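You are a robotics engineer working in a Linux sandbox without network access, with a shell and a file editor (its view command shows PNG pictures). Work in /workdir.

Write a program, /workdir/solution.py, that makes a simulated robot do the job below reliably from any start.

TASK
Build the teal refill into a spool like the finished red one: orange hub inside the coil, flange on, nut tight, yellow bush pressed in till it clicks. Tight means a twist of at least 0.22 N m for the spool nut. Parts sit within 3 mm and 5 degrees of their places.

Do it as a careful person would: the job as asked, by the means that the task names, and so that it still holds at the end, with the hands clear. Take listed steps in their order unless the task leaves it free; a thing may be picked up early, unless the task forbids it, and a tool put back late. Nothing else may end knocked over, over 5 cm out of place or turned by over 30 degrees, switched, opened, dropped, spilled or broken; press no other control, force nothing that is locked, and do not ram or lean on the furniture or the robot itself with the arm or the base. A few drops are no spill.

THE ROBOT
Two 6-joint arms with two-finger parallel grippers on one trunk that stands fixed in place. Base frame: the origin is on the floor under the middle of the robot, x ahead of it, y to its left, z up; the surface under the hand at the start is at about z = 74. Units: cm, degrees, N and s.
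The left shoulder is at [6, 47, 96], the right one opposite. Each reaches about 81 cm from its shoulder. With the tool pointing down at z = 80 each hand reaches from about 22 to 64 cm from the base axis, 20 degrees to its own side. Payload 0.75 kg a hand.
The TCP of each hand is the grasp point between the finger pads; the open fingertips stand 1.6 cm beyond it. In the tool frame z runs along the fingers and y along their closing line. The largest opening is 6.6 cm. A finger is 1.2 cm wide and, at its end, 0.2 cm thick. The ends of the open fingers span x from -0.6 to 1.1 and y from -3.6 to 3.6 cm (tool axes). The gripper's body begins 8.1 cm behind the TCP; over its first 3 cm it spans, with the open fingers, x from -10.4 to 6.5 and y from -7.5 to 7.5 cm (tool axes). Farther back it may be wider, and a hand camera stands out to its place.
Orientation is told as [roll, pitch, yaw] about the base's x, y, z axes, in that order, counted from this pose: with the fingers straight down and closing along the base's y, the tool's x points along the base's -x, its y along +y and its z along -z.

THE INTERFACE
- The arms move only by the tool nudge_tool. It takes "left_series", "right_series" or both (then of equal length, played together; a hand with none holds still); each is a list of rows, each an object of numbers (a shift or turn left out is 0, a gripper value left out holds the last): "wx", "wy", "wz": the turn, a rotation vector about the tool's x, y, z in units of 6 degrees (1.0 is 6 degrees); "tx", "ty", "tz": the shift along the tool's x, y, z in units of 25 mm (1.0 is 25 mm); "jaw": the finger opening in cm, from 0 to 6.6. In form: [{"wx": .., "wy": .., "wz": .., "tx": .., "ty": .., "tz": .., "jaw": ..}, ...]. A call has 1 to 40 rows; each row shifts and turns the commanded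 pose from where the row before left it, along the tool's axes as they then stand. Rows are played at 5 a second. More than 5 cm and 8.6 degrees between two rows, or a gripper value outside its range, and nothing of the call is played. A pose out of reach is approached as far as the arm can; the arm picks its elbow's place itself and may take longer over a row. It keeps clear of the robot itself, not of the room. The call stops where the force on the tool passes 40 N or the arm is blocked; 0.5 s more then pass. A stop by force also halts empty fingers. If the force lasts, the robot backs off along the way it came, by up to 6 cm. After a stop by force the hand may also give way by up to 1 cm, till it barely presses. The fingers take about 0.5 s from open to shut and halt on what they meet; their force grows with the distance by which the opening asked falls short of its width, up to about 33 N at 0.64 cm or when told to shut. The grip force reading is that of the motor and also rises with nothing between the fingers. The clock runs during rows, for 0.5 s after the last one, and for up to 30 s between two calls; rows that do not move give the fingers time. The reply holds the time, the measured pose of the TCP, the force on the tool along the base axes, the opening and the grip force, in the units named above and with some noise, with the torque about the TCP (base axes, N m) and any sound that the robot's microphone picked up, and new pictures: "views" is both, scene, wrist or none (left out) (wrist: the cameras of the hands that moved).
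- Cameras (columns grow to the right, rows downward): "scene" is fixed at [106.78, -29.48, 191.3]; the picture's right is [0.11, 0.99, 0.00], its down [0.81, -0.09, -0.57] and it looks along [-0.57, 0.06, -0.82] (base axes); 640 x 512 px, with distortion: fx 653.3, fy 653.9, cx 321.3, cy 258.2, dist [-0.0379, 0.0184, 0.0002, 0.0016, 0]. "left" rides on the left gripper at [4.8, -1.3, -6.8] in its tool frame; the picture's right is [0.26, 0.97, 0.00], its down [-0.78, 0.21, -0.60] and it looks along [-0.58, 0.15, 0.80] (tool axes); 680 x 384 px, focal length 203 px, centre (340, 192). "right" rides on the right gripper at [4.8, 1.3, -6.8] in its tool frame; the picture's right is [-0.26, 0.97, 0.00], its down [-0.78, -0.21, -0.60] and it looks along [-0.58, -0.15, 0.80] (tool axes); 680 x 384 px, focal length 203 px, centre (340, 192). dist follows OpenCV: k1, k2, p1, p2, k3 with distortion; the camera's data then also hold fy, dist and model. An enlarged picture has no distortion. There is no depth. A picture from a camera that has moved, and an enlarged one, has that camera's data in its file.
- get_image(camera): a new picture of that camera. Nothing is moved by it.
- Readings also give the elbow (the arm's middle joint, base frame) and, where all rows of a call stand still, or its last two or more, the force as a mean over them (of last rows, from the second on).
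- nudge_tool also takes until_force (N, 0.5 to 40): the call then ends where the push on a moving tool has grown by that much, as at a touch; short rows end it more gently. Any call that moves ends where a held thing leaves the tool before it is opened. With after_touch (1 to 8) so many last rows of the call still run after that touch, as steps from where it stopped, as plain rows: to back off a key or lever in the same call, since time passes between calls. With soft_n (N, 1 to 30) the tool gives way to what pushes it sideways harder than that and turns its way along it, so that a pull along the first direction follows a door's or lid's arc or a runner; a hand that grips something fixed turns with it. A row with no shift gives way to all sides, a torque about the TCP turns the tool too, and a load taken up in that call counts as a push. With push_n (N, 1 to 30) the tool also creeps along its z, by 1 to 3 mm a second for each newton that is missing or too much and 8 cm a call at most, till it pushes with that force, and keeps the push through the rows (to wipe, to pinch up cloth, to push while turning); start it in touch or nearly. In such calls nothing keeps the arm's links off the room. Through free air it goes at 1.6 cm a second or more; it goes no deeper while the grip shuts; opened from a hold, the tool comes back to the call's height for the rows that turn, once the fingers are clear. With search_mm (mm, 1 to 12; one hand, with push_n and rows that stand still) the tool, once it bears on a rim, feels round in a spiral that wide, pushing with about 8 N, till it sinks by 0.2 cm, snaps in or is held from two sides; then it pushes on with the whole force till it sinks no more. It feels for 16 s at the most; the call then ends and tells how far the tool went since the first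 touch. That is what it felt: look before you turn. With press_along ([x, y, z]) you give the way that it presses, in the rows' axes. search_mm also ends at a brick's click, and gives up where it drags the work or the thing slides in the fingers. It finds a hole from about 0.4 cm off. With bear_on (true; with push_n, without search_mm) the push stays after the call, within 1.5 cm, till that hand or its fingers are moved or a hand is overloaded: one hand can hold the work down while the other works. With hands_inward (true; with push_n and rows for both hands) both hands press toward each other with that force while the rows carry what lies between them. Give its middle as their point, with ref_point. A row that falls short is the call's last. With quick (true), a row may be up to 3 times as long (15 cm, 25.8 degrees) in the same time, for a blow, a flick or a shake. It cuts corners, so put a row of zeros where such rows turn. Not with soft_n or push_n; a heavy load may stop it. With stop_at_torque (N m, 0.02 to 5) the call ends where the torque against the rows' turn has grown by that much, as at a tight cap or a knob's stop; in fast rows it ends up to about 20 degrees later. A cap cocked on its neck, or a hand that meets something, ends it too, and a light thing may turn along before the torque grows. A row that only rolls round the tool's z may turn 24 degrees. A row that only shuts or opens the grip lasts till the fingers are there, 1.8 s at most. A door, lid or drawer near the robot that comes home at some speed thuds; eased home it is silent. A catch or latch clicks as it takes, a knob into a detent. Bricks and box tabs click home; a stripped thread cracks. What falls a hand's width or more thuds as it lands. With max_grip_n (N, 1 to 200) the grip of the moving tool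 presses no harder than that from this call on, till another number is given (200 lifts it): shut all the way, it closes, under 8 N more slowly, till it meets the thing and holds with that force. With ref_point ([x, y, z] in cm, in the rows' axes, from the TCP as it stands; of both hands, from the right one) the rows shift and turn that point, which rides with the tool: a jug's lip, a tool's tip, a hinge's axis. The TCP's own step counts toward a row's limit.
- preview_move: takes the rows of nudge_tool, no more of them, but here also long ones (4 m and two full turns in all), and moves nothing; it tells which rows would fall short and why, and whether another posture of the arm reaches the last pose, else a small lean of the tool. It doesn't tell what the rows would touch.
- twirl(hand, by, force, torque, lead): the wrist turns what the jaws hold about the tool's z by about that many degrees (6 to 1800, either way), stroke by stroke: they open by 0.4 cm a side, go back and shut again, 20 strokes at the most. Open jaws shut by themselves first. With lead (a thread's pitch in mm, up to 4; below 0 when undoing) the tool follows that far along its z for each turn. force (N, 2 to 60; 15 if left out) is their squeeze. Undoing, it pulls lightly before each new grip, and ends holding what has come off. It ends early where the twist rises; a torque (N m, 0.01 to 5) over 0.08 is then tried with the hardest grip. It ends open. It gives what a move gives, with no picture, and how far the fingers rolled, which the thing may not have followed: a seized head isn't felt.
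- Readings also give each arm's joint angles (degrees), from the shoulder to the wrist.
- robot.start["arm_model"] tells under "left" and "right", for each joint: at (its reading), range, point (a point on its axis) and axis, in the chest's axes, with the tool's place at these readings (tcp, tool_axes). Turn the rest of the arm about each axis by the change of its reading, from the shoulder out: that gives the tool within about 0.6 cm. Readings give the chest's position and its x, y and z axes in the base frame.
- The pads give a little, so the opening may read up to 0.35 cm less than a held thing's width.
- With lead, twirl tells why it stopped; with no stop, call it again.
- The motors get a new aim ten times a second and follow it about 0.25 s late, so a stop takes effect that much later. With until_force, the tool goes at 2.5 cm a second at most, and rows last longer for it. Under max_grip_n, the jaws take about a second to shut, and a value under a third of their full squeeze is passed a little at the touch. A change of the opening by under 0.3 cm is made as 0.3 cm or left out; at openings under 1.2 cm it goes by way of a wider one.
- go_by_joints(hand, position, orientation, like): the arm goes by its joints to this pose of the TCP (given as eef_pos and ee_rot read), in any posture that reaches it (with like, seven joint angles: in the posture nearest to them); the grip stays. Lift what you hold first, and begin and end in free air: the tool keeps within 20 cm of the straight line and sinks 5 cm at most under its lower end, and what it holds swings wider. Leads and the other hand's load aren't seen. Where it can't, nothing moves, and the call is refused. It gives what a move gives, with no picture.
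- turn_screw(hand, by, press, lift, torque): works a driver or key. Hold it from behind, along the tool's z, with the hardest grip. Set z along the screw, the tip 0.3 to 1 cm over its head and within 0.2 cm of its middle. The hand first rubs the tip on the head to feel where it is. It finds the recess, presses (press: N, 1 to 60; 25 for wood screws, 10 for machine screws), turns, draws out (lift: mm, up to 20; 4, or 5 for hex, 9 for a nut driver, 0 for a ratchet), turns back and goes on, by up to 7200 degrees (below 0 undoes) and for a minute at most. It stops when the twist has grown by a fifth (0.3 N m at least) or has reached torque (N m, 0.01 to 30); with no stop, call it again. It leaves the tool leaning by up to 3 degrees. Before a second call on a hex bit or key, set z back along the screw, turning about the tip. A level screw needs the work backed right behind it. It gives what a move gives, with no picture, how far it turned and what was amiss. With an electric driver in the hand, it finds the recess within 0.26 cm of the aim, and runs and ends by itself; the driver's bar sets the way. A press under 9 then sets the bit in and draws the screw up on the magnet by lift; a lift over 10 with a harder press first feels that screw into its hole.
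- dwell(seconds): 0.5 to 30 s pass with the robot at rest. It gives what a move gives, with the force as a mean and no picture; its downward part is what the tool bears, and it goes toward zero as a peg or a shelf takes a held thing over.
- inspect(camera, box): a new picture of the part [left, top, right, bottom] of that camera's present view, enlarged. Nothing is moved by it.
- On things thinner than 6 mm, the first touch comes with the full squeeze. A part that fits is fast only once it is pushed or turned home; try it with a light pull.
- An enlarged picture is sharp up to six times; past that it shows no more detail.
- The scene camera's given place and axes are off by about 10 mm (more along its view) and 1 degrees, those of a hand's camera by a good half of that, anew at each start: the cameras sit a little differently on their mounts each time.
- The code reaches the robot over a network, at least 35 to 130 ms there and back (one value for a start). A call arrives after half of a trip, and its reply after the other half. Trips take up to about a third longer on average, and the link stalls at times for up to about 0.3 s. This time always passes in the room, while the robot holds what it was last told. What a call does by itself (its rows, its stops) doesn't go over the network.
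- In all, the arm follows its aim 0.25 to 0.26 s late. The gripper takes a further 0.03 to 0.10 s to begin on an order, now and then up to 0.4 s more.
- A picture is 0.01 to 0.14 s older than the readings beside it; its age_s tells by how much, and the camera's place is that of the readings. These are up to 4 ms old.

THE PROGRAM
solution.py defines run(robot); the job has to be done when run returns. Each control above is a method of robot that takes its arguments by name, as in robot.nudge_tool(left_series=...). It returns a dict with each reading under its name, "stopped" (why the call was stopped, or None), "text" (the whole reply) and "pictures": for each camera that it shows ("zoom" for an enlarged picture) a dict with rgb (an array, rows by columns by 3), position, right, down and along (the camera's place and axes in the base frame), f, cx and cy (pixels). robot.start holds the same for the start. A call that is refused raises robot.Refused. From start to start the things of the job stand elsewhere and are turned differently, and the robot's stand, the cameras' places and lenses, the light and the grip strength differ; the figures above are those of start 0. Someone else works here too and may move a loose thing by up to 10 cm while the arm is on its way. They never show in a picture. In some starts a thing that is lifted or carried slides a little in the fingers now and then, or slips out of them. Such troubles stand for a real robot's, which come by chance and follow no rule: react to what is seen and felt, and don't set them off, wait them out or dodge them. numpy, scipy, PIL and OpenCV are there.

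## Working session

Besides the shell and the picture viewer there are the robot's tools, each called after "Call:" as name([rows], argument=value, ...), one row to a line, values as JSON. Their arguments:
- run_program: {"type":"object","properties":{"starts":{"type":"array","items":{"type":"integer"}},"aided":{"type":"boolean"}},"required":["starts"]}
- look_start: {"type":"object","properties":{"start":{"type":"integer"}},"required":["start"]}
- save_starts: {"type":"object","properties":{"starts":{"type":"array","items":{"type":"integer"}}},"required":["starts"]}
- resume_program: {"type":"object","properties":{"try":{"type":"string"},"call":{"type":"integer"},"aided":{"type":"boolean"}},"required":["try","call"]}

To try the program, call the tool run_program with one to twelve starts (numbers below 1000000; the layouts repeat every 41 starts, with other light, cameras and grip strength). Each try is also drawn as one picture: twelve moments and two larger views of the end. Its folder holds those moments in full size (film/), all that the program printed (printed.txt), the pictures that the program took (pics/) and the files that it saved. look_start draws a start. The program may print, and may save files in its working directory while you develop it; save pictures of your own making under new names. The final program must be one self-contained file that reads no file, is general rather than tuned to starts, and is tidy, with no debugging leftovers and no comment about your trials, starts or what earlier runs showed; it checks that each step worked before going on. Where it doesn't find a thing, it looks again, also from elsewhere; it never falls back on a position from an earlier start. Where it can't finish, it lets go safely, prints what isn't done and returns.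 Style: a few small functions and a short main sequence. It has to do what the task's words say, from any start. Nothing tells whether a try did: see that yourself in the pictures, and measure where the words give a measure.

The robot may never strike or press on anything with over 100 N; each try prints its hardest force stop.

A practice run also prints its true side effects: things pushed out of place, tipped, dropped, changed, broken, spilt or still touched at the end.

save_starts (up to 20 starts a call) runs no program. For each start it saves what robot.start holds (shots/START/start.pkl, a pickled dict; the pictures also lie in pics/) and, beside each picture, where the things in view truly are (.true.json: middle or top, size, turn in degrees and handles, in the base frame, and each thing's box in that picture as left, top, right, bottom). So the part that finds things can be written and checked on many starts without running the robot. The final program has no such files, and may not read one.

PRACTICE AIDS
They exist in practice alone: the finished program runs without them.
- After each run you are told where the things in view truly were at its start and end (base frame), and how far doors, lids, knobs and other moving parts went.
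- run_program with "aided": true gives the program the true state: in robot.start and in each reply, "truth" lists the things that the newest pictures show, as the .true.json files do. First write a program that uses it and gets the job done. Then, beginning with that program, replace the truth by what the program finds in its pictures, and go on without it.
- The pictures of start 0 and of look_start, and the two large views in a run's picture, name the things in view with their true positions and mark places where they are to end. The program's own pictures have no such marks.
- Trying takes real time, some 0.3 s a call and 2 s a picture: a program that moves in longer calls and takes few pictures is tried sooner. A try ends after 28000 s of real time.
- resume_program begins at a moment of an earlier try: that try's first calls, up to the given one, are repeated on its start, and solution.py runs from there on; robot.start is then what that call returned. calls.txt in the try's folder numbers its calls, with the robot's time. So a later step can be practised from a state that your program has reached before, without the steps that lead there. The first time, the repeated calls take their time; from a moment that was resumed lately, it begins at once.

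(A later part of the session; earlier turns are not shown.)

```bash
cd /workdir; cat src/e_survey.py src/f_grip.py
```

```text
# ---------------------------------------------------------------- finding things by their colours

CELL = 0.25
GRID = np.stack(np.meshgrid(np.arange(14, 92, CELL), np.arange(-86, 50, CELL), indexing="ij"), -1)

# How a part stands out: its height above the table, a measure of its colour, its inner and outer radius.
MARKS = {
    "half": (0.4, lambda r, g, b: np.minimum(r, b), 5.7, 7.0),
    "flange": (0.4, lambda r, g, b: np.minimum(r, b), 5.7, 7.0),
    "coil": (3.6, lambda r, g, b: np.minimum(g, b) - r, 3.0, 6.2),
    "hub": (3.2, lambda r, g, b: np.maximum(np.minimum(r - g, g - b), 0), 0, 2.6),
    "nut": (1.6, lambda r, g, b: -np.maximum(r, b), 1.1, 2.2),
    "bush": (2.3, lambda r, g, b: np.maximum(g - b - np.abs(r - g), 0), 0, 1.25),
}


class Survey:
    """A whole picture seen from above: where the table is bare, and where the finished spool stands."""

    def __init__(self, picture):
        self.picture = picture
        tone, shown = self.from_above(0)
        bright, tint = tone.mean(2), tone - tone.mean(2, keepdims=True)
        grey = shown & (norm(tint, axis=2) < 20) & (bright > 110)
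        self.bare = (shown & (norm(tint - np.median(tint[grey], axis=0), axis=2) < 10)
                     & (bright > 0.65 * np.median(bright[grey])))
        _, labels = cv2.connectedComponents(cv2.erode(self.bare.astype(np.uint8), np.ones((9, 9))))
        hull = cv2.convexHull(np.argwhere(labels == 1 + np.bincount(labels.ravel())[1:].argmax())[:, ::-1])
        self.table = cv2.dilate(cv2.fillConvexPoly(np.zeros(bright.shape, np.uint8), hull, 1), np.ones((9, 9))) > 0
        self.bare &= self.table
        tone = self.from_above(4.4)[0]
        red = np.clip(tone[..., 0] - tone[..., 1] - 2 * np.abs(tone[..., 1] - tone[..., 2]), 0, 40)
        score = np.minimum(ring_mean(red, 3.8, 5.4), ring_mean(tone.min(2) - np.median(bright[grey]), 5.7, 7))
        score *= self.table
        self.finished = GRID.reshape(-1, 2)[score.argmax()] if score.max() > 4 else None

    def from_above(self, height):
        pixels = self.picture.project(np.dstack([GRID, np.full(GRID.shape[:2], TABLE_Z + height)])).astype(np.float32)
        return (cv2.remap(self.picture.tone, pixels[..., 0], pixels[..., 1], cv2.INTER_LINEAR,
                          borderMode=cv2.BORDER_REPLICATE), self.picture.shows(pixels, 0))

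    def places(self, name, level, count=5):
        """The likeliest places of a part whose mark is at that level, the best first."""
        height, (_, colour, inner, outer) = level - TABLE_Z, MARKS[name]
        tone, shown = self.from_above(height)
        shade = colour(*cv2.split(tone))
        around = [ring_mean(shade, outer + 0.4, outer + 1.4, sector) for sector in range(6)]
        score = (ring_mean(shade, inner, outer) - np.sort(around, axis=0)[3:5].mean(0)) * self.table * shown
        if self.finished is not None:
            eye = self.picture.eye
            for top in (2, 4.4, 8):
                seen = eye[:2] + (self.finished - eye[:2]) * (eye[2] - level) / (eye[2] - TABLE_Z - top)
                score[norm(GRID - seen, axis=2) < 6] = 0
        places = []
        for _ in range(count):
            places.append(GRID.reshape(-1, 2)[score.argmax()])
            score[norm(GRID - places[-1], axis=2) < max(outer, 2.5)] = 0
        return places


def ring_mean(image, inner, outer, sector=None):
    """The mean over a ring, or over a sixth of it, round each cell."""
    y, x = np.mgrid[-40:41, -40:41] * CELL
    ring = (np.hypot(x, y) >= inner) & (np.hypot(x, y) <= outer)
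    if sector is not None:
        ring &= np.floor(np.arctan2(y, x) / np.pi * 3) % 6 == sector
    return cv2.filter2D(image.astype(np.float32), -1, (ring / ring.sum()).astype(np.float32))


# ---------------------------------------------------------------- taking, carrying and setting down

# The fingertips' height above the part's underside, the opening to come with, the opening read when holding.
GRIPS = {"half": (6.4, 4.5, 2.0), "coil": (2.75, 4.8, 3.5), "hub": (3.45, 5.2, 3.24), "flange": (0.75, 6.6, 4.9),
         "nut": (0.4, 6.4, 4.45), "bush": (1.3, 4.5, 2.29)}
TIP = np.array([0.33, 0, 1.6])
COIL_WALL, COIL_ROLL = 4.45, 5
CARRY_Z = TABLE_Z + 9.6


def require(condition, what):
    if not condition:
        raise Trouble(what)


def bearing(arm, place):
    return np.degrees(np.arctan2(place[1] - arm.shoulder[1], place[0] - arm.shoulder[0]))


def tool_rotation(yaw, lean=0, roll=0):
    return Rotation.from_euler("xyz", [roll, -lean, yaw], degrees=True).as_matrix() @ TOOL_DOWN


def within_reach(arm, pose):
    while arm.stretch(pose) > WRIST_REACH:
        pose = make_pose(0.2 * unit(arm.shoulder - apply(pose, [0, 0, -20])) * [1, 1, 0.1]) @ pose
    return pose


def lift(arm, height, speed=2.0):
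    arm.move(within_reach(arm, raised(arm.pose, height)), speed)


def park(arm):
    """Takes the hand up and back, out of the other hand's way and of the scene camera's view of the table."""
    place = np.array([29, 0.85 * arm.shoulder[1], 97])
    if arm.pose[2, 3] < 88:
        lift(arm, 90 - arm.pose[2, 3])
    if norm(arm.pose[:3, 3] - place) > 3:
        arm.move(make_pose(place, tool_rotation(bearing(arm, place))), 3)


def grip_pose(arm, name, place, twist, lean, wall):
    """The tool's pose on a part. The coil is held by its left or right wall, with the inner finger flat on it."""
    rotation = tool_rotation(bearing(arm, place) + twist, lean, wall * COIL_ROLL)
    tip = place + GRIPS[name][0] * UP - wall * COIL_WALL * unit(rotation[:, 1] * [1, 1, 0])
    return make_pose(tip - rotation @ TIP, rotation)


def clearance(world, name, points):
    """How far the points stay from the other parts."""
    least = 9.0
    for other in world.parts():
        local = apply(inv(world.pose(other)), points)
        for _, radius, _, top in SHAPES[other].tubes if other != name else ():
            least = min(least, np.maximum(norm(local[:, :2], axis=1) - radius, local[:, 2] - top).min())
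    return least


def plan_grip(world, arm, name, goal, hover, most_lean):
    """The most upright grip that reaches the part, its goal and the hover above that, and keeps the hand clear."""
    pose, options = world.pose(name), []
    twists = np.arange(-90, 91, 15.0)
    if name == "nut":
        lobe = np.degrees(np.arctan2(pose[1, 0], pose[0, 0])) - bearing(arm, pose[:3, 3])
        twists = lobe % 45 + np.arange(-90, 90, 45)
    for grip in itertools.product(twists, range(0, most_lean + 1, 4), (-1, 1) if name == "coil" else (0,)):
        start, end = (grip_pose(arm, name, place, *grip) for place in (pose[:3, 3], goal))
        stretch = max(map(arm.stretch, (start, raised(start, 3), end, raised(end, hover))))
        if stretch < WRIST_REACH:
            room = min(clearance(world, name, apply(start, hand_points(GRIPS[name][1]))),
                       clearance(world, name, apply(end, HAND_BODY)))
            options.append((grip[1] + 0.15 * abs(grip[0]) + 2 * max(stretch - 56, 0) + 25 * max(1.2 - room, 0), grip))
    return min(options)[1] if options else None


def pick(world, arm, name, grip):
    """Comes down on a part in steps, looking at it from each, shuts the fingers on it and lifts it."""
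    def goal(height):
        return within_reach(arm, raised(grip_pose(arm, name, world.pose(name)[:3, 3], *grip), height))

    arm.jaw(GRIPS[name][1])
    for height in max(CARRY_Z + 2 - world.pose(name)[2, 3] - GRIPS[name][0], 5), 3:
        arm.move(goal(height), 2.5)
        require(world.look(arm.side, name), f"the {name} is not where it was")
    arm.settle(goal(3), TIP, 0.12, 0.3, 1.5)
    arm.move(goal(0), 1)
    arm.settle(goal(0), TIP, 0.08, 0.1, 1.5)
    require(world.look(arm.side, name), f"the {name} is not between the fingers")
    arm.jaw(0)
    require(abs(arm.gap - GRIPS[name][2]) < 0.6, f"the fingers did not shut on the {name}")
    world.hand_over(name, arm.side, 0.2, 3)
    lift(arm, 3, 1.2)
    world.loosen(arm.side, np.radians([0.05, 0.2, 0.2, 0.4, 0.4, 0.1]))
    check_hold(world, arm, name)
    lift(arm, max(CARRY_Z - world.pose(name)[2, 3], 0.5))
    check_hold(world, arm, name)


def check_hold(world, arm, name):
    """Sees how the part lies in the fingers now."""
    require(arm.gap > GRIPS[name][2] / 2, f"the {name} slipped out of the fingers")
    for shift, tilt in (0.12, 2.5), (0.6, 8):
        world.unsettle(name, apply(inv(world.local[name]), TIP), shift, tilt)
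        if world.look(arm.side, name):
            return
    raise Trouble(f"the {name} is not seen in the fingers")


def holding_at(world, arm, name, place):
    """The tool's pose that holds the part upright at a place, turned along with the arm."""
    part = world.pose(name)
    rotation = turn(np.radians(bearing(arm, place) - bearing(arm, part[:3, 3])) * UP)
    rotation = turn(swing(rotation @ part[:3, 2], UP)) @ rotation @ arm.pose[:3, :3]
    return within_reach(arm, make_pose(place - rotation @ world.local[name][:3, 3], rotation))


def bring(world, arm, name, place, speed=2.0):
    arm.move(holding_at(world, arm, name, place), speed)
    check_hold(world, arm, name)


def release(world, arm, name, parent):
    """Opens the fingers a little and takes them up along the part."""
    world.hand_over(name, parent, 0.25, 2.5)
    arm.jaw(min(arm.gap + (0.6 if name == "coil" else 1.4), 6.6))
    lift(arm, 2.5, 1)
    lift(arm, max(CARRY_Z + 3 - arm.pose[2, 3], 1))


def free_spot(world, name):
    """A bare place on the table that suits the right arm and, for a part that it is to hand on, the left arm too."""
    survey = world.survey("scene")
    right, left = (norm(GRID - world.arms[side].shoulder[:2], axis=2) for side in ("right", "left"))
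    bare = survey.bare | (norm(GRID - world.pose(name)[:2, 3], axis=2) < SHAPES[name].radius + 1.5) & survey.table
    room = cv2.distanceTransform((bare if name == "half" else survey.bare).astype(np.uint8), cv2.DIST_L2, 5) * CELL
    for other in world.parts():
        if name not in world.chain(other):
            keep_off = SHAPES[other].radius + 1.5 * (other == "half")
            room = np.minimum(room, norm(GRID - world.pose(other)[:2, 3], axis=2) - keep_off)
    if name == "half":
        cost = norm(GRID - world.pose(name)[:2, 3], axis=2) + 9 * np.maximum(right - 55, 0)
    else:
        cost = np.maximum(left, right + 3) + 0.2 * left
    cost[room < SHAPES[name].radius + (0.7 if name in ("half", "coil") else 2.5)] = np.inf
    require(np.isfinite(cost.min()), f"there is no room to set the {name} down")
    return np.r_[GRID.reshape(-1, 2)[cost.argmin()], TABLE_Z]


def move_closer(world, arm, name):
    """Sets a part down where the right arm reaches it well."""
    spot = free_spot(world, name)
    grip = plan_grip(world, arm, name, spot, 3, 44)
    require(grip, f"the {name} is out of reach")
    pick(world, arm, name, grip)
    bring(world, arm, name, np.r_[spot[:2], CARRY_Z])
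    bring(world, arm, name, spot + 1.5 * UP)
    arm.move(holding_at(world, arm, name, spot), 0.4)
    arm.settle(holding_at(world, arm, name, spot), world.local[name][:3, 3], 0.5, 0.07, 1.5)
    release(world, arm, name, None)
    require(world.look(arm.side, name), f"the {name} did not stay where it was set down")
    park(arm)
```

```bash
cd /workdir; cat src/g_job.py dev/main.py dev/debug.py
```

```text
# ---------------------------------------------------------------- the job

# Heights of a part's underside on the spool: just before it meets a close fit, where it is let go, where it belongs.
STACK = {"coil": (1.7, 0.45, 0.4), "hub": (7.9, 1.05, 1.0), "flange": (6.0, 4.05, 4.0),
         "nut": (7.9, 6.4, 5.7), "bush": (7.9, 6.75, 6.6)}
PITCH = 0.2


def over_spool(world, height):
    return world.pose("half")[:3, 3] + height * UP


def on_spool(world, name):
    """How far a part is off the spool's axis, how high it is and how much it tilts."""
    pose = inv(world.pose("half")) @ world.pose(name)
    return norm(pose[:2, 3]), pose[2, 3], angle(pose[:3, 2], UP)


def widest_on_spool(world):
    return next((name for name in ("flange", "coil") if world.parent.get(name) == "half"), "half")


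def see_spool(world, camera):
    return any([world.look(camera, name) for name in dict.fromkeys([widest_on_spool(world), "half"])])


def search(world, name):
    """Looks for a part all over the table: with the scene camera, then from above with each hand's camera."""
    if world.find(name, "scene", world.survey("scene")):
        return
    for side, y in ("right", -50), ("right", -20), ("left", 15):
        arm, place = world.arms[side], np.array([36, y, 100])
        arm.move(within_reach(arm, make_pose(place, tool_rotation(bearing(arm, place) / 2))), 3)
        found = world.find(name, side, world.survey(side))
        park(arm)
        if found:
            return
    raise Trouble(f"the {name} cannot be found")


def get_ready(world):
    for side, arm in world.arms.items():
        arm.jaw(6.6)
        park(arm)
        world.calibrate_camera(side)
    survey = world.survey("scene")
    for name in SHAPES:
        if not world.find(name, "scene", survey):
            search(world, name)


def fetch(world, arm, name):
    """Takes a part with the right hand; one that lies too far away is first handed on by the left."""
    def plan(most_lean):
        return plan_grip(world, arm, name, over_spool(world, STACK[name][1]), 9.6 - STACK[name][1], most_lean)

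    if not plan(24) and plan_grip(world, world.arms["left"], name, free_spot(world, name), 3, 44):
        park(arm)
        move_closer(world, world.arms["left"], name)
    require(plan(44), f"the {name} is out of reach")
    pick(world, arm, name, plan(44))


def carry_to_spool(world, arm, name):
    """Stops beside the spindle, where the hand's camera sees it past the part, then goes over it."""
    for _ in range(3):
        above = over_spool(world, 9.6)
        aside = unit(holding_at(world, arm, name, above)[:3, 1] * [1, 1, 0]) * (SHAPES[name].radius + 2.7)
        bring(world, arm, name, above + (aside if world.local[name][1, 3] > 1 else -aside))
        if see_spool(world, arm.side):
            return bring(world, arm, name, over_spool(world, 9.6), 1.5)
        park(arm)
        search(world, widest_on_spool(world))
    raise Trouble("the spool is not seen")


def lower(world, arm, name):
    """Lines the part up just above its fit and lowers it; where it catches, it is lifted and lined up again."""
    gate, rest, _ = STACK[name]
    for _ in range(4):
        bring(world, arm, name, over_spool(world, gate), 1)
        see_spool(world, arm.side)
        arm.settle(holding_at(world, arm, name, over_spool(world, gate)), world.local[name][:3, 3])
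        for height, speed in dict.fromkeys([(max(gate - 1.5, rest), 0.35), (rest, 0.35 if gate - rest <= 1.5 else 0.8)]):
            arm.move(raised(arm.pose, height - on_spool(world, name)[1]), speed, until_force=22)
            world.may_have_slid("half", 0.25)
            check_hold(world, arm, name)
            if on_spool(world, name)[1] > height + 0.35:
                break
        else:
            return
        lift(arm, gate + 0.5 - on_spool(world, name)[1], 1)
    raise Trouble(f"the {name} does not go on")


def confirm(world, arm, name, height):
    """Checks that a part that was let go sits on the spool's axis, no higher than that."""
    see_spool(world, arm.side)
    require(world.look(arm.side, name), f"the {name} is not seen on the spool")
    off, z, tilt = on_spool(world, name)
    require(off < 0.35 and z < height + 0.22 and tilt < 3.5, f"the {name} does not sit right")
    spin = np.arctan2(world.local[name][1, 0], world.local[name][0, 0])
    world.put(name, "half", make_pose(min(z, height) * UP, turn(spin * UP)), (0.05, 0.05, 0.06), (0.3, 0.3, 0))


def put_on(world, name):
    arm = world.arms["right"]
    fetch(world, arm, name)
    carry_to_spool(world, arm, name)
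    lower(world, arm, name)
    release(world, arm, name, "half")
    world.may_have_slid("half", 0.25)
    confirm(world, arm, name, STACK[name][1])


def upright_over_spool(world, arm, height, yaw):
    """The tool's pose with its roll axis on the spindle's and the fingertips at a height."""
    return make_pose(over_spool(world, height + TIP[2]), tool_rotation(yaw))


def regrip_nut(world, arm):
    """Rolls the open hand back as far as it goes and shuts it on two opposite lobes of the nut."""
    def goal():
        yaw, lobe = (np.degrees(np.arctan2(pose[1, 0], pose[0, 0])) for pose in (arm.pose, world.pose("nut")))
        return upright_over_spool(world, arm, on_spool(world, "nut")[1] + 0.55, yaw + 180 + (lobe - yaw + 22.5) % 45 - 22.5)

    arm.jaw(6.4)
    world.may_have_slid("half", 0.3)
    arm.roll(-148 - np.degrees(arm.joints[5]))
    require(world.look(arm.side, "nut"), "the nut is not seen on the spindle")
    see_spool(world, arm.side)
    arm.move(goal(), 1)
    arm.settle(goal(), TIP * UP, 0.07, 0.12, 1.0)
    arm.jaw(0)
    require(abs(arm.gap - GRIPS["nut"][2]) < 0.3, "the fingers did not shut on the nut")


def tighten_nut(world):
    arm = world.arms["right"]
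    arm.jaw(6.4)
    arm.move(upright_over_spool(world, arm, 9.5, bearing(arm, over_spool(world, 0))))
    for _ in range(10):
        regrip_nut(world, arm)
        start = arm.joints[5]
        near = on_spool(world, "nut")[1] < STACK["nut"][2] + 0.3
        arm.roll(165 - np.degrees(start), 8 if near else 23.5, push_n=4, stop_at_torque=0.25)
        world.local["nut"] = world.local["nut"] @ make_pose(-PITCH * (arm.joints[5] - start) / (2 * np.pi) * UP)
        world.loosen("nut", [0, 0, 0.08, 0, 0, 0])
        if stroke_done(world, arm):
            break
    arm.jaw(6.4)
    lift(arm, 4)
    arm.roll(-np.degrees(arm.joints[5]))
    world.may_have_slid("half", 0.3)
    confirm(world, arm, "nut", STACK["nut"][2])


def press_bush(world):
    arm = world.arms["right"]
    yaw = bearing(arm, over_spool(world, 0))
    arm.move(make_pose(over_spool(world, 10.5) - tool_rotation(yaw) @ TIP, tool_rotation(yaw)))
    arm.jaw(1.3)
    see_spool(world, arm.side)
    goal = make_pose(over_spool(world, 9.0) - tool_rotation(yaw) @ TIP, tool_rotation(yaw))
    arm.move(goal, 1)
    arm.settle(goal, TIP, 0.08, 0.15, 1.5)
    press_probe(world, arm)
    lift(arm, 4)
    arm.jaw(5)
    world.may_have_slid("half", 0.3)
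    confirm(world, arm, "bush", STACK["bush"][2])

def stroke_done(world, arm):
    note("stroke", np.degrees(arm.joints[5]), arm.reply["right_ft_torque"][2], arm.force)
    if not arm.reply["stopped"]: return False
    for j in range(14):
        if np.degrees(arm.joints[5]) > 168: return False
        arm.roll(2.5, push_n=12); world.picture("right")
        note(" creep q6 %.1f Tz %.2f" % (np.degrees(arm.joints[5]), arm.reply["right_ft_torque"][2]), arm.force, arm.gap, trel("nut"))
        if abs(arm.reply["right_ft_torque"][2]) > 1.3: break
    return on_spool(world, "nut")[1] < 5.9
def press_probe(world, arm):
    for j in range(12):
        arm.play([{"tz": 0.25 / 2.5}, {}, {}, {}]); world.picture("right"); note(" press", arm.pose[2, 3].round(2), arm.force, trel("bush"))
        if arm.reply["stopped"]: break
def run(robot):
    world = World(robot); get_ready(world)
    for name in STACK:
        for k in range(3):
            try: put_on(world, name); break
            except Trouble:
                for arm in world.arms.values(): arm.jaw(6.6); park(arm)
                world.parent[name] = None; search(world, name)
        if name == "nut": tighten_nut(world)
        if name == "bush": press_bush(world)
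    park(world.arms["right"])

# ---- development hooks
np.set_printoptions(suppress=True, precision=2, linewidth=200)
import pickle
LOG = []; NPIC = [0]; NCALL = [0]; W = [None]
def note(*a):
    open("log.txt", "a").write("[%d] " % NCALL[0] + " ".join(str(x) for x in a) + "\n")
class Spy:
    def __init__(s, r): s.r = r; s.start = r.start; s.Refused = r.Refused; s.truth = {}; s.take(r.start)
    def take(s, o):
        for t in o.get("truth") or []: s.truth[t["name"].split()[-1]] = t
    def __getattr__(s, n):
        f = getattr(s.r, n)
        def g(**k):
            o = f(**k); NCALL[0] += n != "preview_move"; s.take(o)
            if n not in ("inspect", "get_image", "preview_move"):
                side = k.get("hand") or ("left" if "left_series" in k else "right")
                extra = [l for l in o["text"].split("\n") if not l.startswith(("clock", "left_", "right_", "chest", "left joints", "right joints", "stopped"))]
                opts = {a: b for a, b in k.items() if "series" not in a}
                open("calls.log", "a").write("[%d] t%.1f %s %s n%d %s p%s r%s F%s T%s gap %s gf %s\n" % (NCALL[0], o["clock"], n[:5], side[0], len(k.get(side + "_series", [])), opts or "", o[side+"_eef_pos"], o[side+"_ee_rot"], o[side+"_ft_force"], o[side+"_ft_torque"], o[side+"_finger_gap"], o[side+"_finger_force"]))
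                pickle.dump((NCALL[0], n, side, k, {a: b for a, b in o.items() if a not in ("pictures", "truth")}), open("moves.pkl", "ab"))
                if extra or o["stopped"]: note("  !!", n, opts, (o["stopped"] or "")[:110], [e[:150] for e in extra])
            return o
        return g
def tl(P): return np.degrees(swing(UP, P[:3, 2]))[:2]
def tru(name):
    t = W[0].robot.truth.get(name)
    return "" if not t else "TRUE %s foot %s tilt %s yaw %s" % (t["centre"], t["foot_top_z"][0], t["tilt"], t["yaw"])
_locate = locate
def locate(picture, shape, pose, reach, depth, tilt, blockers=()):
    fit = _locate(picture, shape, pose, reach, depth, tilt, blockers)
    name = ([k for k, v in SHAPES.items() if v is shape] or ["other"])[0]
    im = picture.rgb[:, :, ::-1].copy(); im[picture.covered > 0] = im[picture.covered > 0] // 2 + np.uint8([40, 0, 0])
    for P, col in ((pose, (0, 0, 255)), (fit.pose, (0, 255, 0))):
        for u, v in visible_outline(picture, shape, P, blockers)[1]: cv2.circle(im, (int(u*16), int(v*16)), 14, col, -1, cv2.LINE_AA, 4)
    cv2.putText(im, "%s %.2f %d b%.2f" % (name, fit.share, fit.count, fit.bore), (5, 45), 0, 0.9, (255, 0, 255), 2)
    NPIC[0] += 1; cv2.imwrite("fit%03d.jpg" % NPIC[0], im)
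    note("   fit%03d %s %s sh%.2f n%d b%.2f reach%.1f d%s tilt%s" % (NPIC[0], "scene" if picture.size[1] > 400 else "wrist", name, fit.share, fit.count, fit.bore, reach, fit.pose[:3, 3] - pose[:3, 3], tl(fit.pose)))
    return fit
_update = World.update
def update(self, camera, name, fit):
    W[0] = self; ok = _update(self, camera, name, fit)
    if not ok: note("      REJECTED", camera, name)
    elif name in SHAPES and TRUTH_LOG: note("      ->", name, apply(self.pose(name), [0, 0, SHAPES[name].height / 2]), tl(self.pose(name)), tru(name))
    return ok
World.update = update
TRUTH_LOG = False
_settle = Arm.settle
def settle(self, goal, point, *a, **k):
    n = NCALL[0]; e0 = difference(goal @ make_pose(point), self.pose @ make_pose(point)); _settle(self, goal, point, *a, **k)
    e = difference(goal @ make_pose(point), self.pose @ make_pose(point))
    note("   settle %d: %s -> %s %s" % (NCALL[0] - n, e0[:3], e[:3], np.degrees(e[3:]).round(1)))
Arm.settle = settle

def trel(name):
    T = W[0].robot.truth
    if name not in T or "half" not in T: return ""
    d = np.array(T[name]["centre"]) - T["half"]["centre"] + [0, 0, 3.8 - SHAPES[name].height / 2]
    return "%s tilt %s yaw %s; half %s yaw %s" % (d, T[name]["tilt"], T[name]["yaw"], T["half"]["centre"][:2], T["half"]["yaw"])
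def rel(w, name, tag=""):
    P = inv(w.pose("half")) @ w.pose(name); note("  REL", tag, name, P[:3, 3], tl(P), "| T", trel(name))
def traced(fn, show):
    def g(*a, **k):
        note(fn.__name__.upper(), *[x if not isinstance(x, Arm) else x.side for x in a if not isinstance(x, World)])
        try: return fn(*a, **k)
        except Trouble as t: note("TROUBLE in", fn.__name__, t); raise
        finally:
            if show and "half" in W[0].local: rel(W[0], show if show != 1 else [x for x in a if isinstance(x, str)][0], fn.__name__)
    return g
for _n, _s in dict(pick=0, move_closer=0, search=0, carry_to_spool=1, lower=1, regrip_nut="nut").items(): globals()[_n] = traced(globals()[_n], _s)
_confirm = confirm
def confirm(world, arm, name, height):
    _put = world.put
    def put(*a): rel(world, name, "confirm"); _put(*a)
    world.put = put
    try: _confirm(world, arm, name, height)
    except Trouble as t: rel(world, name, "confirm FAILED " + str(t)); raise
    finally: del world.put
_init = World.__init__
def init(self, robot): W[0] = self; _init(self, Spy(robot))
World.__init__ = init
```

```bash
cd /workdir; ls runs; ls runs/014*/ | grep -v "^fit"; grep -v "fit[01]\|settle" runs/014_start85/log.txt | tail -60 | cut -c1-220
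```

```text
002_start12
003_start12
004_start12
005_start12
005_start8
006_start12
006_start8
007_start3
008_start3
009_start44
010_start44
011_start126
011_start44
011_start85
012_start85
013_start85
014_start0
014_start85
runs/014_start0/:
calls.log
calls.txt
film
film.png
log.txt
moves.pkl
pics
printed.txt
solution.py

runs/014_start85/:
calls.log
calls.txt
film
film.png
log.txt
moves.pkl
pics
printed.txt
solution.py
[14] PICK right coil (np.float64(0.0), 0, -1)
[26] CARRY_TO_SPOOL right coil
[31]   REL carry_to_spool coil [ 0.12 -0.17  9.74] [-0.08 -0.36] | T [ 0.3  -0.2   9.69] tilt 0 yaw 20.0; half [37.0, -37.8] yaw 178.0
[31] LOWER right coil
[38]   REL lower coil [-0.02  0.    0.63] [-0.03 -0.2 ] | T [0.   0.   0.59] tilt 0 yaw 20.0; half [37.0, -37.8] yaw 178.0
[44]   REL confirm coil [-0.08  0.05  0.42] [-0.32 -0.38] | T [-0.1   0.    0.39] tilt 0 yaw 20.0; half [37.1, -37.9] yaw 178.0
[44] PICK right hub (np.float64(0.0), 0, 0)
[56] CARRY_TO_SPOOL right hub
[62]   REL carry_to_spool hub [-0.04 -0.03  9.56] [-0.4 -0.2] | T [ 0.  -0.1  9.5] tilt 1 yaw -124.0; half [37.1, -37.9] yaw 178.0
[62] LOWER right hub
[70]   REL lower hub [-0.08  0.02  1.13] [0.29 0.28] | T [0.  0.  1.1] tilt 0 yaw -124.0; half [37.1, -37.9] yaw 178.0
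[76]   REL confirm hub [-0.03 -0.02  1.07] [ 0.09 -0.03] | T [0. 0. 1.] tilt 0 yaw -124.0; half [37.1, -37.9] yaw 178.0
[76] PICK right flange (np.float64(0.0), 0, 0)
[88] CARRY_TO_SPOOL right flange
[94]   REL carry_to_spool flange [ 0.1  -0.13  9.64] [-0.59 -0.34] | T [ 0.1  -0.2   9.64] tilt 1 yaw -74.0; half [37.1, -37.9] yaw 178.0
[94] LOWER right flange
[110]   REL lower flange [0.07 0.03 4.12] [ 0.02 -0.74] | T [0.1  0.1  4.04] tilt 1 yaw -74.0; half [37.0, -38.0] yaw 178.0
[116]   REL confirm flange [ 0.03 -0.13  4.07] [ 0.12 -0.19] | T [ 0.1  -0.2   4.04] tilt 0 yaw -73.0; half [37.0, -38.0] yaw 178.0
[116] PICK right nut (np.float64(-32.57982975005461), 0, 0)
[129] CARRY_TO_SPOOL right nut
[135]   REL carry_to_spool nut [-0.04 -0.06  9.49] [-0.37  0.42] | T [ 0.  -0.1  9.5] tilt 1 yaw -130.0; half [37.0, -38.0] yaw 178.0
[135] LOWER right nut
[142]   REL lower nut [-0.09  0.04  6.55] [0.86 2.28] | T [0.  0.  6.5] tilt 1 yaw -130.0; half [37.0, -38.0] yaw 178.0
[148]   REL confirm nut [-0.06  0.02  6.43] [-0.14  2.03] | T [0.  0.  6.4] tilt 0 yaw -130.0; half [37.0, -38.0] yaw 178.0
[150] REGRIP_NUT right
[158]   REL regrip_nut nut [0.02 0.   6.38] [ 0.16 -0.31] | T [0.  0.  6.4] tilt 0 yaw -130.0; half [37.0, -38.1] yaw 178.0
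[159] stroke 164.65945155854314 0.01 [-0.8 -0.7  7.8]
[159] REGRIP_NUT right
[166]   REL regrip_nut nut [ 0.02 -0.01  6.19] [-0.09 -0.28] | T [0.  0.  6.2] tilt 0 yaw -78.0; half [37.0, -38.1] yaw 177.0
[167] stroke 164.16683808182694 0.19 [-3.  -0.9 13.8]
[167] REGRIP_NUT right
[175]   REL regrip_nut nut [ 0.03 -0.01  6.  ] [-0.09 -0.31] | T [0.  0.  6.1] tilt 0 yaw -37.0; half [37.8, -37.9] yaw 138.0
[176] stroke 164.39676399814311 0.18 [-2.5 -0.2  7.3]
[176] REGRIP_NUT right
[185]   REL regrip_nut nut [ 0.04 -0.01  5.83] [-0.04 -0.32] | T [-0.1  0.   5.9] tilt 0 yaw 14.0; half [38.5, -37.8] yaw 94.0
[187] stroke 162.96106787976976 0.31 [-1.6 -0.5  8.6]
[187] REGRIP_NUT right
[196]   REL regrip_nut nut [ 0.02 -0.01  5.71] [-0.09 -0.32] | T [0.  0.  5.8] tilt 0 yaw 54.0; half [39.4, -37.3] yaw 6.0
[198] stroke 162.46699093543825 0.39 [ 2.1 -0.3  9.6]
[198] REGRIP_NUT right
[206]   REL regrip_nut nut [ 0.02 -0.01  5.68] [-0.12 -0.3 ] | T [0.  0.  5.8] tilt 0 yaw 111.0; half [40.0, -37.0] yaw 64.0
[208] stroke 163.75614501798785 0.28 [ 0.4 -0.7 10.6]
[208] REGRIP_NUT right
[216]   REL regrip_nut nut [ 0.02 -0.01  5.69] [-0.17 -0.38] | T [0.1 0.  5.8] tilt 0 yaw 144.0; half [40.8, -36.6] yaw 97.0
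[218] stroke 163.6936611753252 0.25 [1.7 0.  8.5]
[218] REGRIP_NUT right
[221] TROUBLE in regrip_nut the nut is not seen on the spindle
[221]   REL regrip_nut nut [ 0.02 -0.01  5.52] [-0.17 -0.38] | T [0.  0.  5.8] tilt 0 yaw -133.0; half [47.8, -36.7] yaw -180.0
```

```bash
cd /workdir; grep -n "push_n\|jaw" runs/014_start85/calls.txt | tail -30 | cut -c1-260; tail -60 runs/014_start85/calls.log | cut -c1-220
```

```text
[128] t136.0 nudge r n6  p[35.21, -2.97, 85.72] r[1.4, 1.5, 19.9] F[1.0, 1.5, -8.1] T[0.32, -0.11, -0.07] gap 4.45 gf 33.0
[130] t141.3 nudge r n22  p[35.83, -42.42, 85.68] r[3.0, 2.3, -29.5] F[11.9, 1.4, -3.7] T[-0.12, 0.28, 0.07] gap 4.45 gf 32.4
[134] t143.8 nudge r n5  p[37.28, -38.24, 85.47] r[1.3, 1.9, -23.0] F[-10.8, -2.0, -0.1] T[0.22, -0.3, -0.09] gap 4.45 gf 33.2
[136] t145.5 nudge r n4  p[37.34, -38.22, 83.96] r[1.5, 1.3, -22.9] F[2.3, -0.1, 3.9] T[-0.15, 0.28, 0.08] gap 4.45 gf 33.2
[140] t147.6 nudge r n3  p[37.27, -38.23, 83.88] r[1.5, 1.3, -22.9] F[2.5, -0.4, 5.3] T[-0.13, 0.26, 0.06] gap 4.45 gf 33.0
[141] t149.5 nudge r n7 {'until_force': 22} p[37.28, -38.22, 82.48] r[1.5, 1.3, -22.9] F[1.2, 1.5, 5.0] T[-0.1, 0.31, 0.08] gap 4.45 gf 33.2
[143] t151.2 nudge r n3  p[37.21, -38.2, 82.36] r[1.4, 1.5, -22.7] F[-0.6, 0.0, 3.4] T[0.04, -0.24, -0.05] gap 5.82 gf 0.1
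[144] t152.8 nudge r n5  p[37.14, -38.17, 84.86] r[1.5, 1.5, -22.6] F[-0.3, -1.1, -9.0] T[0.06, -0.25, 0.01] gap 5.82 gf 0.0
[145] t153.9 nudge r n3  p[37.14, -38.15, 86.55] r[1.6, 1.6, -22.6] F[-0.4, -0.9, -9.0] T[0.09, -0.24, -0.02] gap 5.82 gf 0.1
[149] t156.3 nudge r n3  p[37.15, -38.14, 86.61] r[1.5, 1.5, -22.7] F[-0.5, -0.2, -8.3] T[0.15, -0.27, -0.1] gap 6.43 gf 0.1
[150] t158.7 nudge r n9  p[36.97, -38.06, 85.05] r[1.7, 0.2, 11.5] F[2.2, 1.1, 4.8] T[-0.13, 0.27, 0.08] gap 6.43 gf 0.1
[151] t159.8 nudge r n3  p[36.95, -38.07, 85.03] r[1.7, 0.2, 11.4] F[2.5, 1.3, 5.2] T[-0.16, 0.23, 0.12] gap 6.43 gf 0.1
[152] t162.3 nudge r n10  p[36.85, -38.13, 84.95] r[-1.1, -1.3, 161.2] F[2.0, 0.4, 1.1] T[-0.02, -0.01, 0.0] gap 6.43 gf 0.1
[156] t165.0 nudge r n5  p[37.11, -37.97, 82.73] r[-1.7, -0.8, 157.7] F[1.9, 1.4, 4.9] T[-0.16, 0.26, 0.1] gap 6.43 gf 0.0
[157] t166.2 nudge r n3  p[36.96, -38.15, 82.63] r[-1.5, -0.8, 157.2] F[2.7, 1.9, 4.9] T[-0.08, 0.08, 0.08] gap 6.43 gf 0.1
[158] t167.5 nudge r n3  p[36.95, -38.17, 82.62] r[-1.5, -0.8, 157.0] F[3.0, 1.3, 4.5] T[0.02, 0.05, 0.01] gap 4.42 gf 32.7
[159] t173.9 nudge r n17 {'push_n': 4, 'stop_at_torque': 0.25} p[36.95, -38.22, 82.38] r[-1.6, 0.8, -151.9] F[-0.8, -0.7, 7.8] T[-0.15, -0.1, 0.01] gap 4.42 gf 32.6
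[160] t175.2 nudge r n3  p[36.92, -38.24, 82.3] r[-1.6, 0.7, -151.9] F[0.0, -0.1, 4.7] T[0.06, 0.0, -0.05] gap 6.4 gf 0.1
[161] t179.2 nudge r n17  p[36.79, -38.24, 82.23] r[-1.5, -1.0, 160.7] F[0.8, 0.1, 3.3] T[-0.12, 0.14, 0.05] gap 6.4 gf 0.1
[165] t181.6 nudge r n3  p[36.89, -38.17, 82.5] r[-1.5, -0.5, 165.9] F[-0.8, -0.6, -7.3] T[-0.05, -0.09, 0.04] gap 6.4 gf 0.2
[166] t183.0 nudge r n3  p[36.89, -38.14, 82.55] r[-1.5, -0.5, 165.8] F[-0.1, 0.1, -1.2] T[-0.12, 0.17, 0.09] gap 4.42 gf 33.0
[167] t186.9 nudge r n17 {'push_n': 4, 'stop_at_torque': 0.25} p[37.65, -37.95, 82.21] r[-0.7, 2.5, -150.6] F[-3.0, -0.9, 13.8] T[-0.39, 0.25, 0.19] gap 4.38 gf 32.4
[168] t188.3 nudge r n3  p[37.56, -37.98, 81.9] r[-0.9, 2.1, -151.6] F[0.4, -1.1, 4.7] T[0.0, 0.28, -0.01] gap 6.4 gf 0.0
[169] t192.2 nudge r n17  p[37.41, -37.98, 81.73] r[-2.1, 0.4, 161.6] F[-0.7, 0.7, 2.8] T[-0.14, 0.25, 0.08] gap 6.4 gf 0.2
[173] t194.6 nudge r n3  p[37.1, -38.08, 81.44] r[-0.7, -1.7, 160.3] F[-9.7, -2.0, -0.1] T[0.0, -0.3, 0.12] gap 6.4 gf 0.1
[174] t195.8 nudge r n3  p[37.62, -37.98, 82.11] r[-1.5, -0.7, 160.9] F[-0.9, -0.5, -9.4] T[0.13, -0.27, -0.09] gap 6.4 gf 0.1
[175] t197.6 nudge r n3  p[37.66, -37.99, 82.15] r[-1.7, -0.7, 161.1] F[2.0, 1.4, -4.0] T[-0.09, -0.01, 0.05] gap 4.42 gf 33.2
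[176] t201.6 nudge r n17 {'push_n': 4, 'stop_at_torque': 0.25} p[38.37, -37.84, 81.86] r[-1.0, 2.4, -151.4] F[-2.5, -0.2, 7.3] T[-0.3, -0.16, 0.18] gap 4.38 gf 31.4
[177] t202.9 nudge r n3  p[38.35, -37.75, 81.8] r[-1.3, 2.5, -152.0] F[2.3, 0.6, 4.6] T[-0.14, 0.28, 0.1] gap 6.37 gf 0.0
[178] t206.9 nudge r n17  p[38.26, -37.81, 81.61] r[-2.5, 0.5, 159.8] F[-1.6, 0.3, 2.8] T[0.05, 0.09, -0.1] gap 6.37 gf 0.0
[182] t209.4 nudge r n4  p[37.69, -37.98, 81.22] r[-0.8, -2.1, 167.3] F[-9.9, -3.2, 1.9] T[0.19, -0.26, -0.1] gap 6.37 gf 0.1
[183] t210.6 nudge r n3  p[38.17, -37.64, 82.06] r[-1.5, -0.8, 168.0] F[2.0, 0.8, -8.2] T[0.1, 0.05, -0.1] gap 6.37 gf 0.0
[184] t211.7 nudge r n3  p[38.28, -37.82, 82.13] r[-1.6, -0.6, 167.5] F[3.4, 1.5, -6.3] T[-0.15, 0.3, 0.11] gap 6.37 gf 0.2
[185] t213.1 nudge r n3  p[38.32, -37.85, 82.15] r[-1.5, -0.5, 167.0] F[-0.1, -0.2, -3.2] T[0.16, -0.19, -0.09] gap 4.42 gf 33.3
[186] t227.7 nudge r n40 {'push_n': 4, 'stop_at_torque': 0.25} p[39.15, -37.58, 81.82] r[-0.7, 2.7, -149.6] F[-2.8, -1.6, 7.9] T[-0.37, -0.34, 0.36] gap 4.38 gf 31.0
[187] t228.9 nudge r n3 {'push_n': 4, 'stop_at_torque': 0.25} p[39.15, -37.58, 81.82] r[-0.7, 2.7, -149.6] F[-1.6, -0.5, 8.6] T[-0.2, -0.1, 0.31] gap 4.38 gf 31.5
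[188] t230.2 nudge r n3  p[39.03, -37.57, 81.63] r[-1.0, 2.3, -151.2] F[0.7, 1.1, 3.1] T[-0.02, -0.25, 0.09] gap 6.37 gf 0.1
[189] t234.2 nudge r n17  p[38.9, -37.67, 81.52] r[-2.4, 0.5, 160.2] F[-0.2, 0.7, 3.1] T[0.07, 0.1, -0.06] gap 6.37 gf 0.0
[193] t236.4 nudge r n3  p[38.45, -37.59, 80.98] r[-1.0, -2.4, 163.3] F[-8.8, -1.4, 0.5] T[-0.04, -0.3, 0.05] gap 6.37 gf 0.0
[194] t237.6 nudge r n3  p[39.07, -37.35, 81.92] r[-1.9, -1.0, 162.3] F[-0.2, -1.0, -7.3] T[0.03, -0.02, 0.0] gap 6.37 gf 0.0
[195] t238.7 nudge r n3  p[39.17, -37.36, 81.95] r[-1.8, -0.8, 162.9] F[-10.0, -2.3, 3.3] T[0.04, 0.08, -0.06] gap 6.37 gf 0.1
[196] t240.1 nudge r n3  p[39.25, -37.39, 81.88] r[-1.7, -1.0, 163.1] F[-11.0, -2.2, 0.9] T[0.2, -0.44, 0.06] gap 4.45 gf 33.3
[197] t257.0 nudge r n40 {'push_n': 4, 'stop_at_torque': 0.25} p[39.89, -37.22, 81.64] r[-1.6, 1.8, -149.8] F[2.2, 0.3, 7.0] T[-0.23, -0.12, 0.33] gap 4.35 gf 29.7
[198] t258.2 nudge r n3 {'push_n': 4, 'stop_at_torque': 0.25} p[39.89, -37.22, 81.64] r[-1.6, 1.8, -149.8] F[2.1, -0.3, 9.6] T[-0.19, 0.11, 0.39] gap 4.35 gf 29.5
[199] t259.5 nudge r n3  p[39.62, -37.26, 81.26] r[-1.8, 1.2, -152.1] F[-2.7, -0.6, 3.1] T[0.06, -0.25, -0.04] gap 6.46 gf 0.0
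[200] t263.4 nudge r n17  p[39.51, -37.34, 81.16] r[-2.0, -0.8, 160.7] F[1.0, 0.1, 2.6] T[-0.15, 0.22, 0.07] gap 6.46 gf 0.1
[204] t266.1 nudge r n5  p[39.57, -37.14, 81.8] r[-1.7, -0.7, 173.8] F[-0.7, -0.1, -8.0] T[0.13, -0.27, -0.11] gap 6.46 gf 0.1
[205] t267.3 nudge r n3  p[39.72, -37.13, 81.91] r[-1.7, -0.5, 173.9] F[2.0, 0.1, -7.7] T[0.02, 0.34, -0.08] gap 6.46 gf 0.1
[206] t268.6 nudge r n3  p[39.83, -37.09, 82.0] r[-1.7, -0.3, 174.6] F[0.0, 0.0, -3.1] T[0.0, -0.27, 0.05] gap 4.45 gf 32.4
[207] t283.6 nudge r n40 {'push_n': 4, 'stop_at_torque': 0.25} p[40.65, -36.76, 81.68] r[-0.2, 2.8, -141.7] F[0.2, -0.5, 6.5] T[-0.19, -0.09, 0.16] gap 4.38 gf 31.5
[208] t285.0 nudge r n4 {'push_n': 4, 'stop_at_torque': 0.25} p[40.65, -36.77, 81.67] r[-0.6, 2.7, -149.5] F[0.4, -0.7, 10.6] T[-0.13, 0.28, 0.28] gap 4.38 gf 30.9
[209] t286.3 nudge r n3  p[40.51, -36.77, 81.39] r[-0.9, 2.3, -151.1] F[0.5, -0.6, 2.5] T[-0.03, -0.17, 0.12] gap 6.37 gf 0.0
[210] t290.3 nudge r n17  p[40.32, -36.88, 81.23] r[-2.2, 0.6, 161.8] F[-1.6, -0.7, 1.3] T[-0.06, -0.18, 0.09] gap 6.37 gf 0.1
[214] t292.5 nudge r n3  p[40.06, -36.89, 81.05] r[-0.7, -1.9, 160.8] F[-10.6, -2.6, 0.7] T[0.05, -0.26, 0.01] gap 6.37 gf 0.2
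[215] t293.6 nudge r n3  p[40.67, -36.66, 81.79] r[-1.5, -1.0, 161.1] F[-0.8, -0.3, -7.7] T[-0.06, -0.14, 0.08] gap 6.37 gf 0.1
[216] t295.0 nudge r n3  p[40.66, -36.64, 81.83] r[-1.6, -1.1, 161.5] F[-0.3, -1.3, -4.1] T[-0.04, -0.26, 0.07] gap 4.45 gf 33.0
[217] t307.9 nudge r n40 {'push_n': 4, 'stop_at_torque': 0.25} p[41.66, -36.19, 81.51] r[-1.1, 2.9, -149.8] F[2.0, -0.2, 9.0] T[-0.2, 0.08, 0.14] gap 4.35 gf 30.0
[218] t309.1 nudge r n3 {'push_n': 4, 'stop_at_torque': 0.25} p[41.66, -36.19, 81.51] r[-1.1, 2.9, -149.8] F[1.7, 0.0, 8.5] T[-0.12, 0.1, 0.25] gap 4.35 gf 29.8
[219] t310.4 nudge r n3  p[41.7, -36.41, 81.48] r[-1.2, 2.9, -151.2] F[-2.6, -1.5, 8.0] T[0.1, -0.2, 0.12] gap 6.34 gf 0.1
[220] t314.4 nudge r n17  p[41.37, -36.23, 81.18] r[-2.8, 0.4, 161.3] F[1.0, 0.2, 4.4] T[-0.11, 0.23, 0.08] gap 6.34 gf 0.1
```

```bash
cd /workdir; sed -n 183,189p runs/014_start85/calls.txt | cut -c1-200; cat > dev/exp2.py <<'EOF'
import numpy as np
def run(robot):
    f = open("log.txt", "a")
    def T():
        o = robot.get_image(camera="right"); t = {x["name"].split()[-1]: x for x in o["truth"]}
        return " ".join("%s %s y%s" % (n, t[n]["centre"], t[n]["yaw"]) for n in ("nut", "half") if n in t)
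    def go(rows, **k):
        o = robot.nudge_tool(right_series=rows, **k)
        extra = [l[:150] for l in o["text"].split("\n") if not l.startswith(("clock", "left_", "right_", "chest", "stopped"))]
        print("t%.1f q6 %.1f p%s F%s T%s gap %.2f %s %s %s" % (o["clock"], o["right_joint angles"][6], o["right_eef_pos"], o["right_ft_force"], o["right_ft_torque"], o["right_finger_gap"], T(), o["stopped"] or "", extra or ""), file=f, flush=True)
        return o
    go([{}] * 5, push_n=15)
    for k in range(40):
        o = go([{"wz": (20 if k < 9 else 6) / 6}] + [{}] * 3, push_n=15)
        if o["right_joint angles"][6] > 165: break
EOF
cp dev/exp2.py solution.py
```

```text
183 210.6 s nudge_tool
184 211.7 s nudge_tool
185 213.1 s nudge_tool
186 227.7 s nudge_tool
187 228.9 s nudge_tool
188 230.2 s nudge_tool
189 234.2 s nudge_tool
```

Call:
resume_program(try="014_start85", call=185, aided=true)

```text
start 85: the program ran to its end; ended at 261 s after 68 calls; force stops 0; side effects: rf flange is still touched; rf nut is still touched; picture: runs/015_start85/film.png
truly, at the start (base frame, cm): empty spool half middle [37.0, -37.8, 77.8], turned 178.0 degrees; teal refill coil middle [44.0, -19.5, 75.8], turned 41.0 degrees; orange hub middle [42.3, -2.5, 76.7], turned -89.0 degrees; top flange middle [38.6, -61.7, 74.9], turned -115.0 degrees; spool nut middle [35.0, -2.7, 75.1], turned -89.0 degrees; yellow bush middle [29.6, -2.9, 75.5], turned -89.0 degrees; purple parts tray middle [36.8, -2.7, 74.7], turned -89.0 degrees; finished red spool middle [62.1, -46.6, 78.3], turned -97.0 degrees
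truly, at the end (base frame, cm): empty spool half middle [39.6, -37.5, 77.8], turned 0.0 degrees; teal refill coil middle [39.6, -37.5, 76.2], turned -158.0 degrees; orange hub middle [39.7, -37.5, 77.3], turned 62.0 degrees; top flange middle [39.7, -37.5, 78.9], turned 105.0 degrees; spool nut middle [39.6, -37.5, 80.5], turned 46.0 degrees; yellow bush middle [29.6, -2.9, 75.5], turned -89.0 degrees; finished red spool middle [62.1, -46.6, 78.3], turned -97.0 degrees; purple parts tray middle [36.8, -2.7, 74.7], turned -89.0 degrees
```

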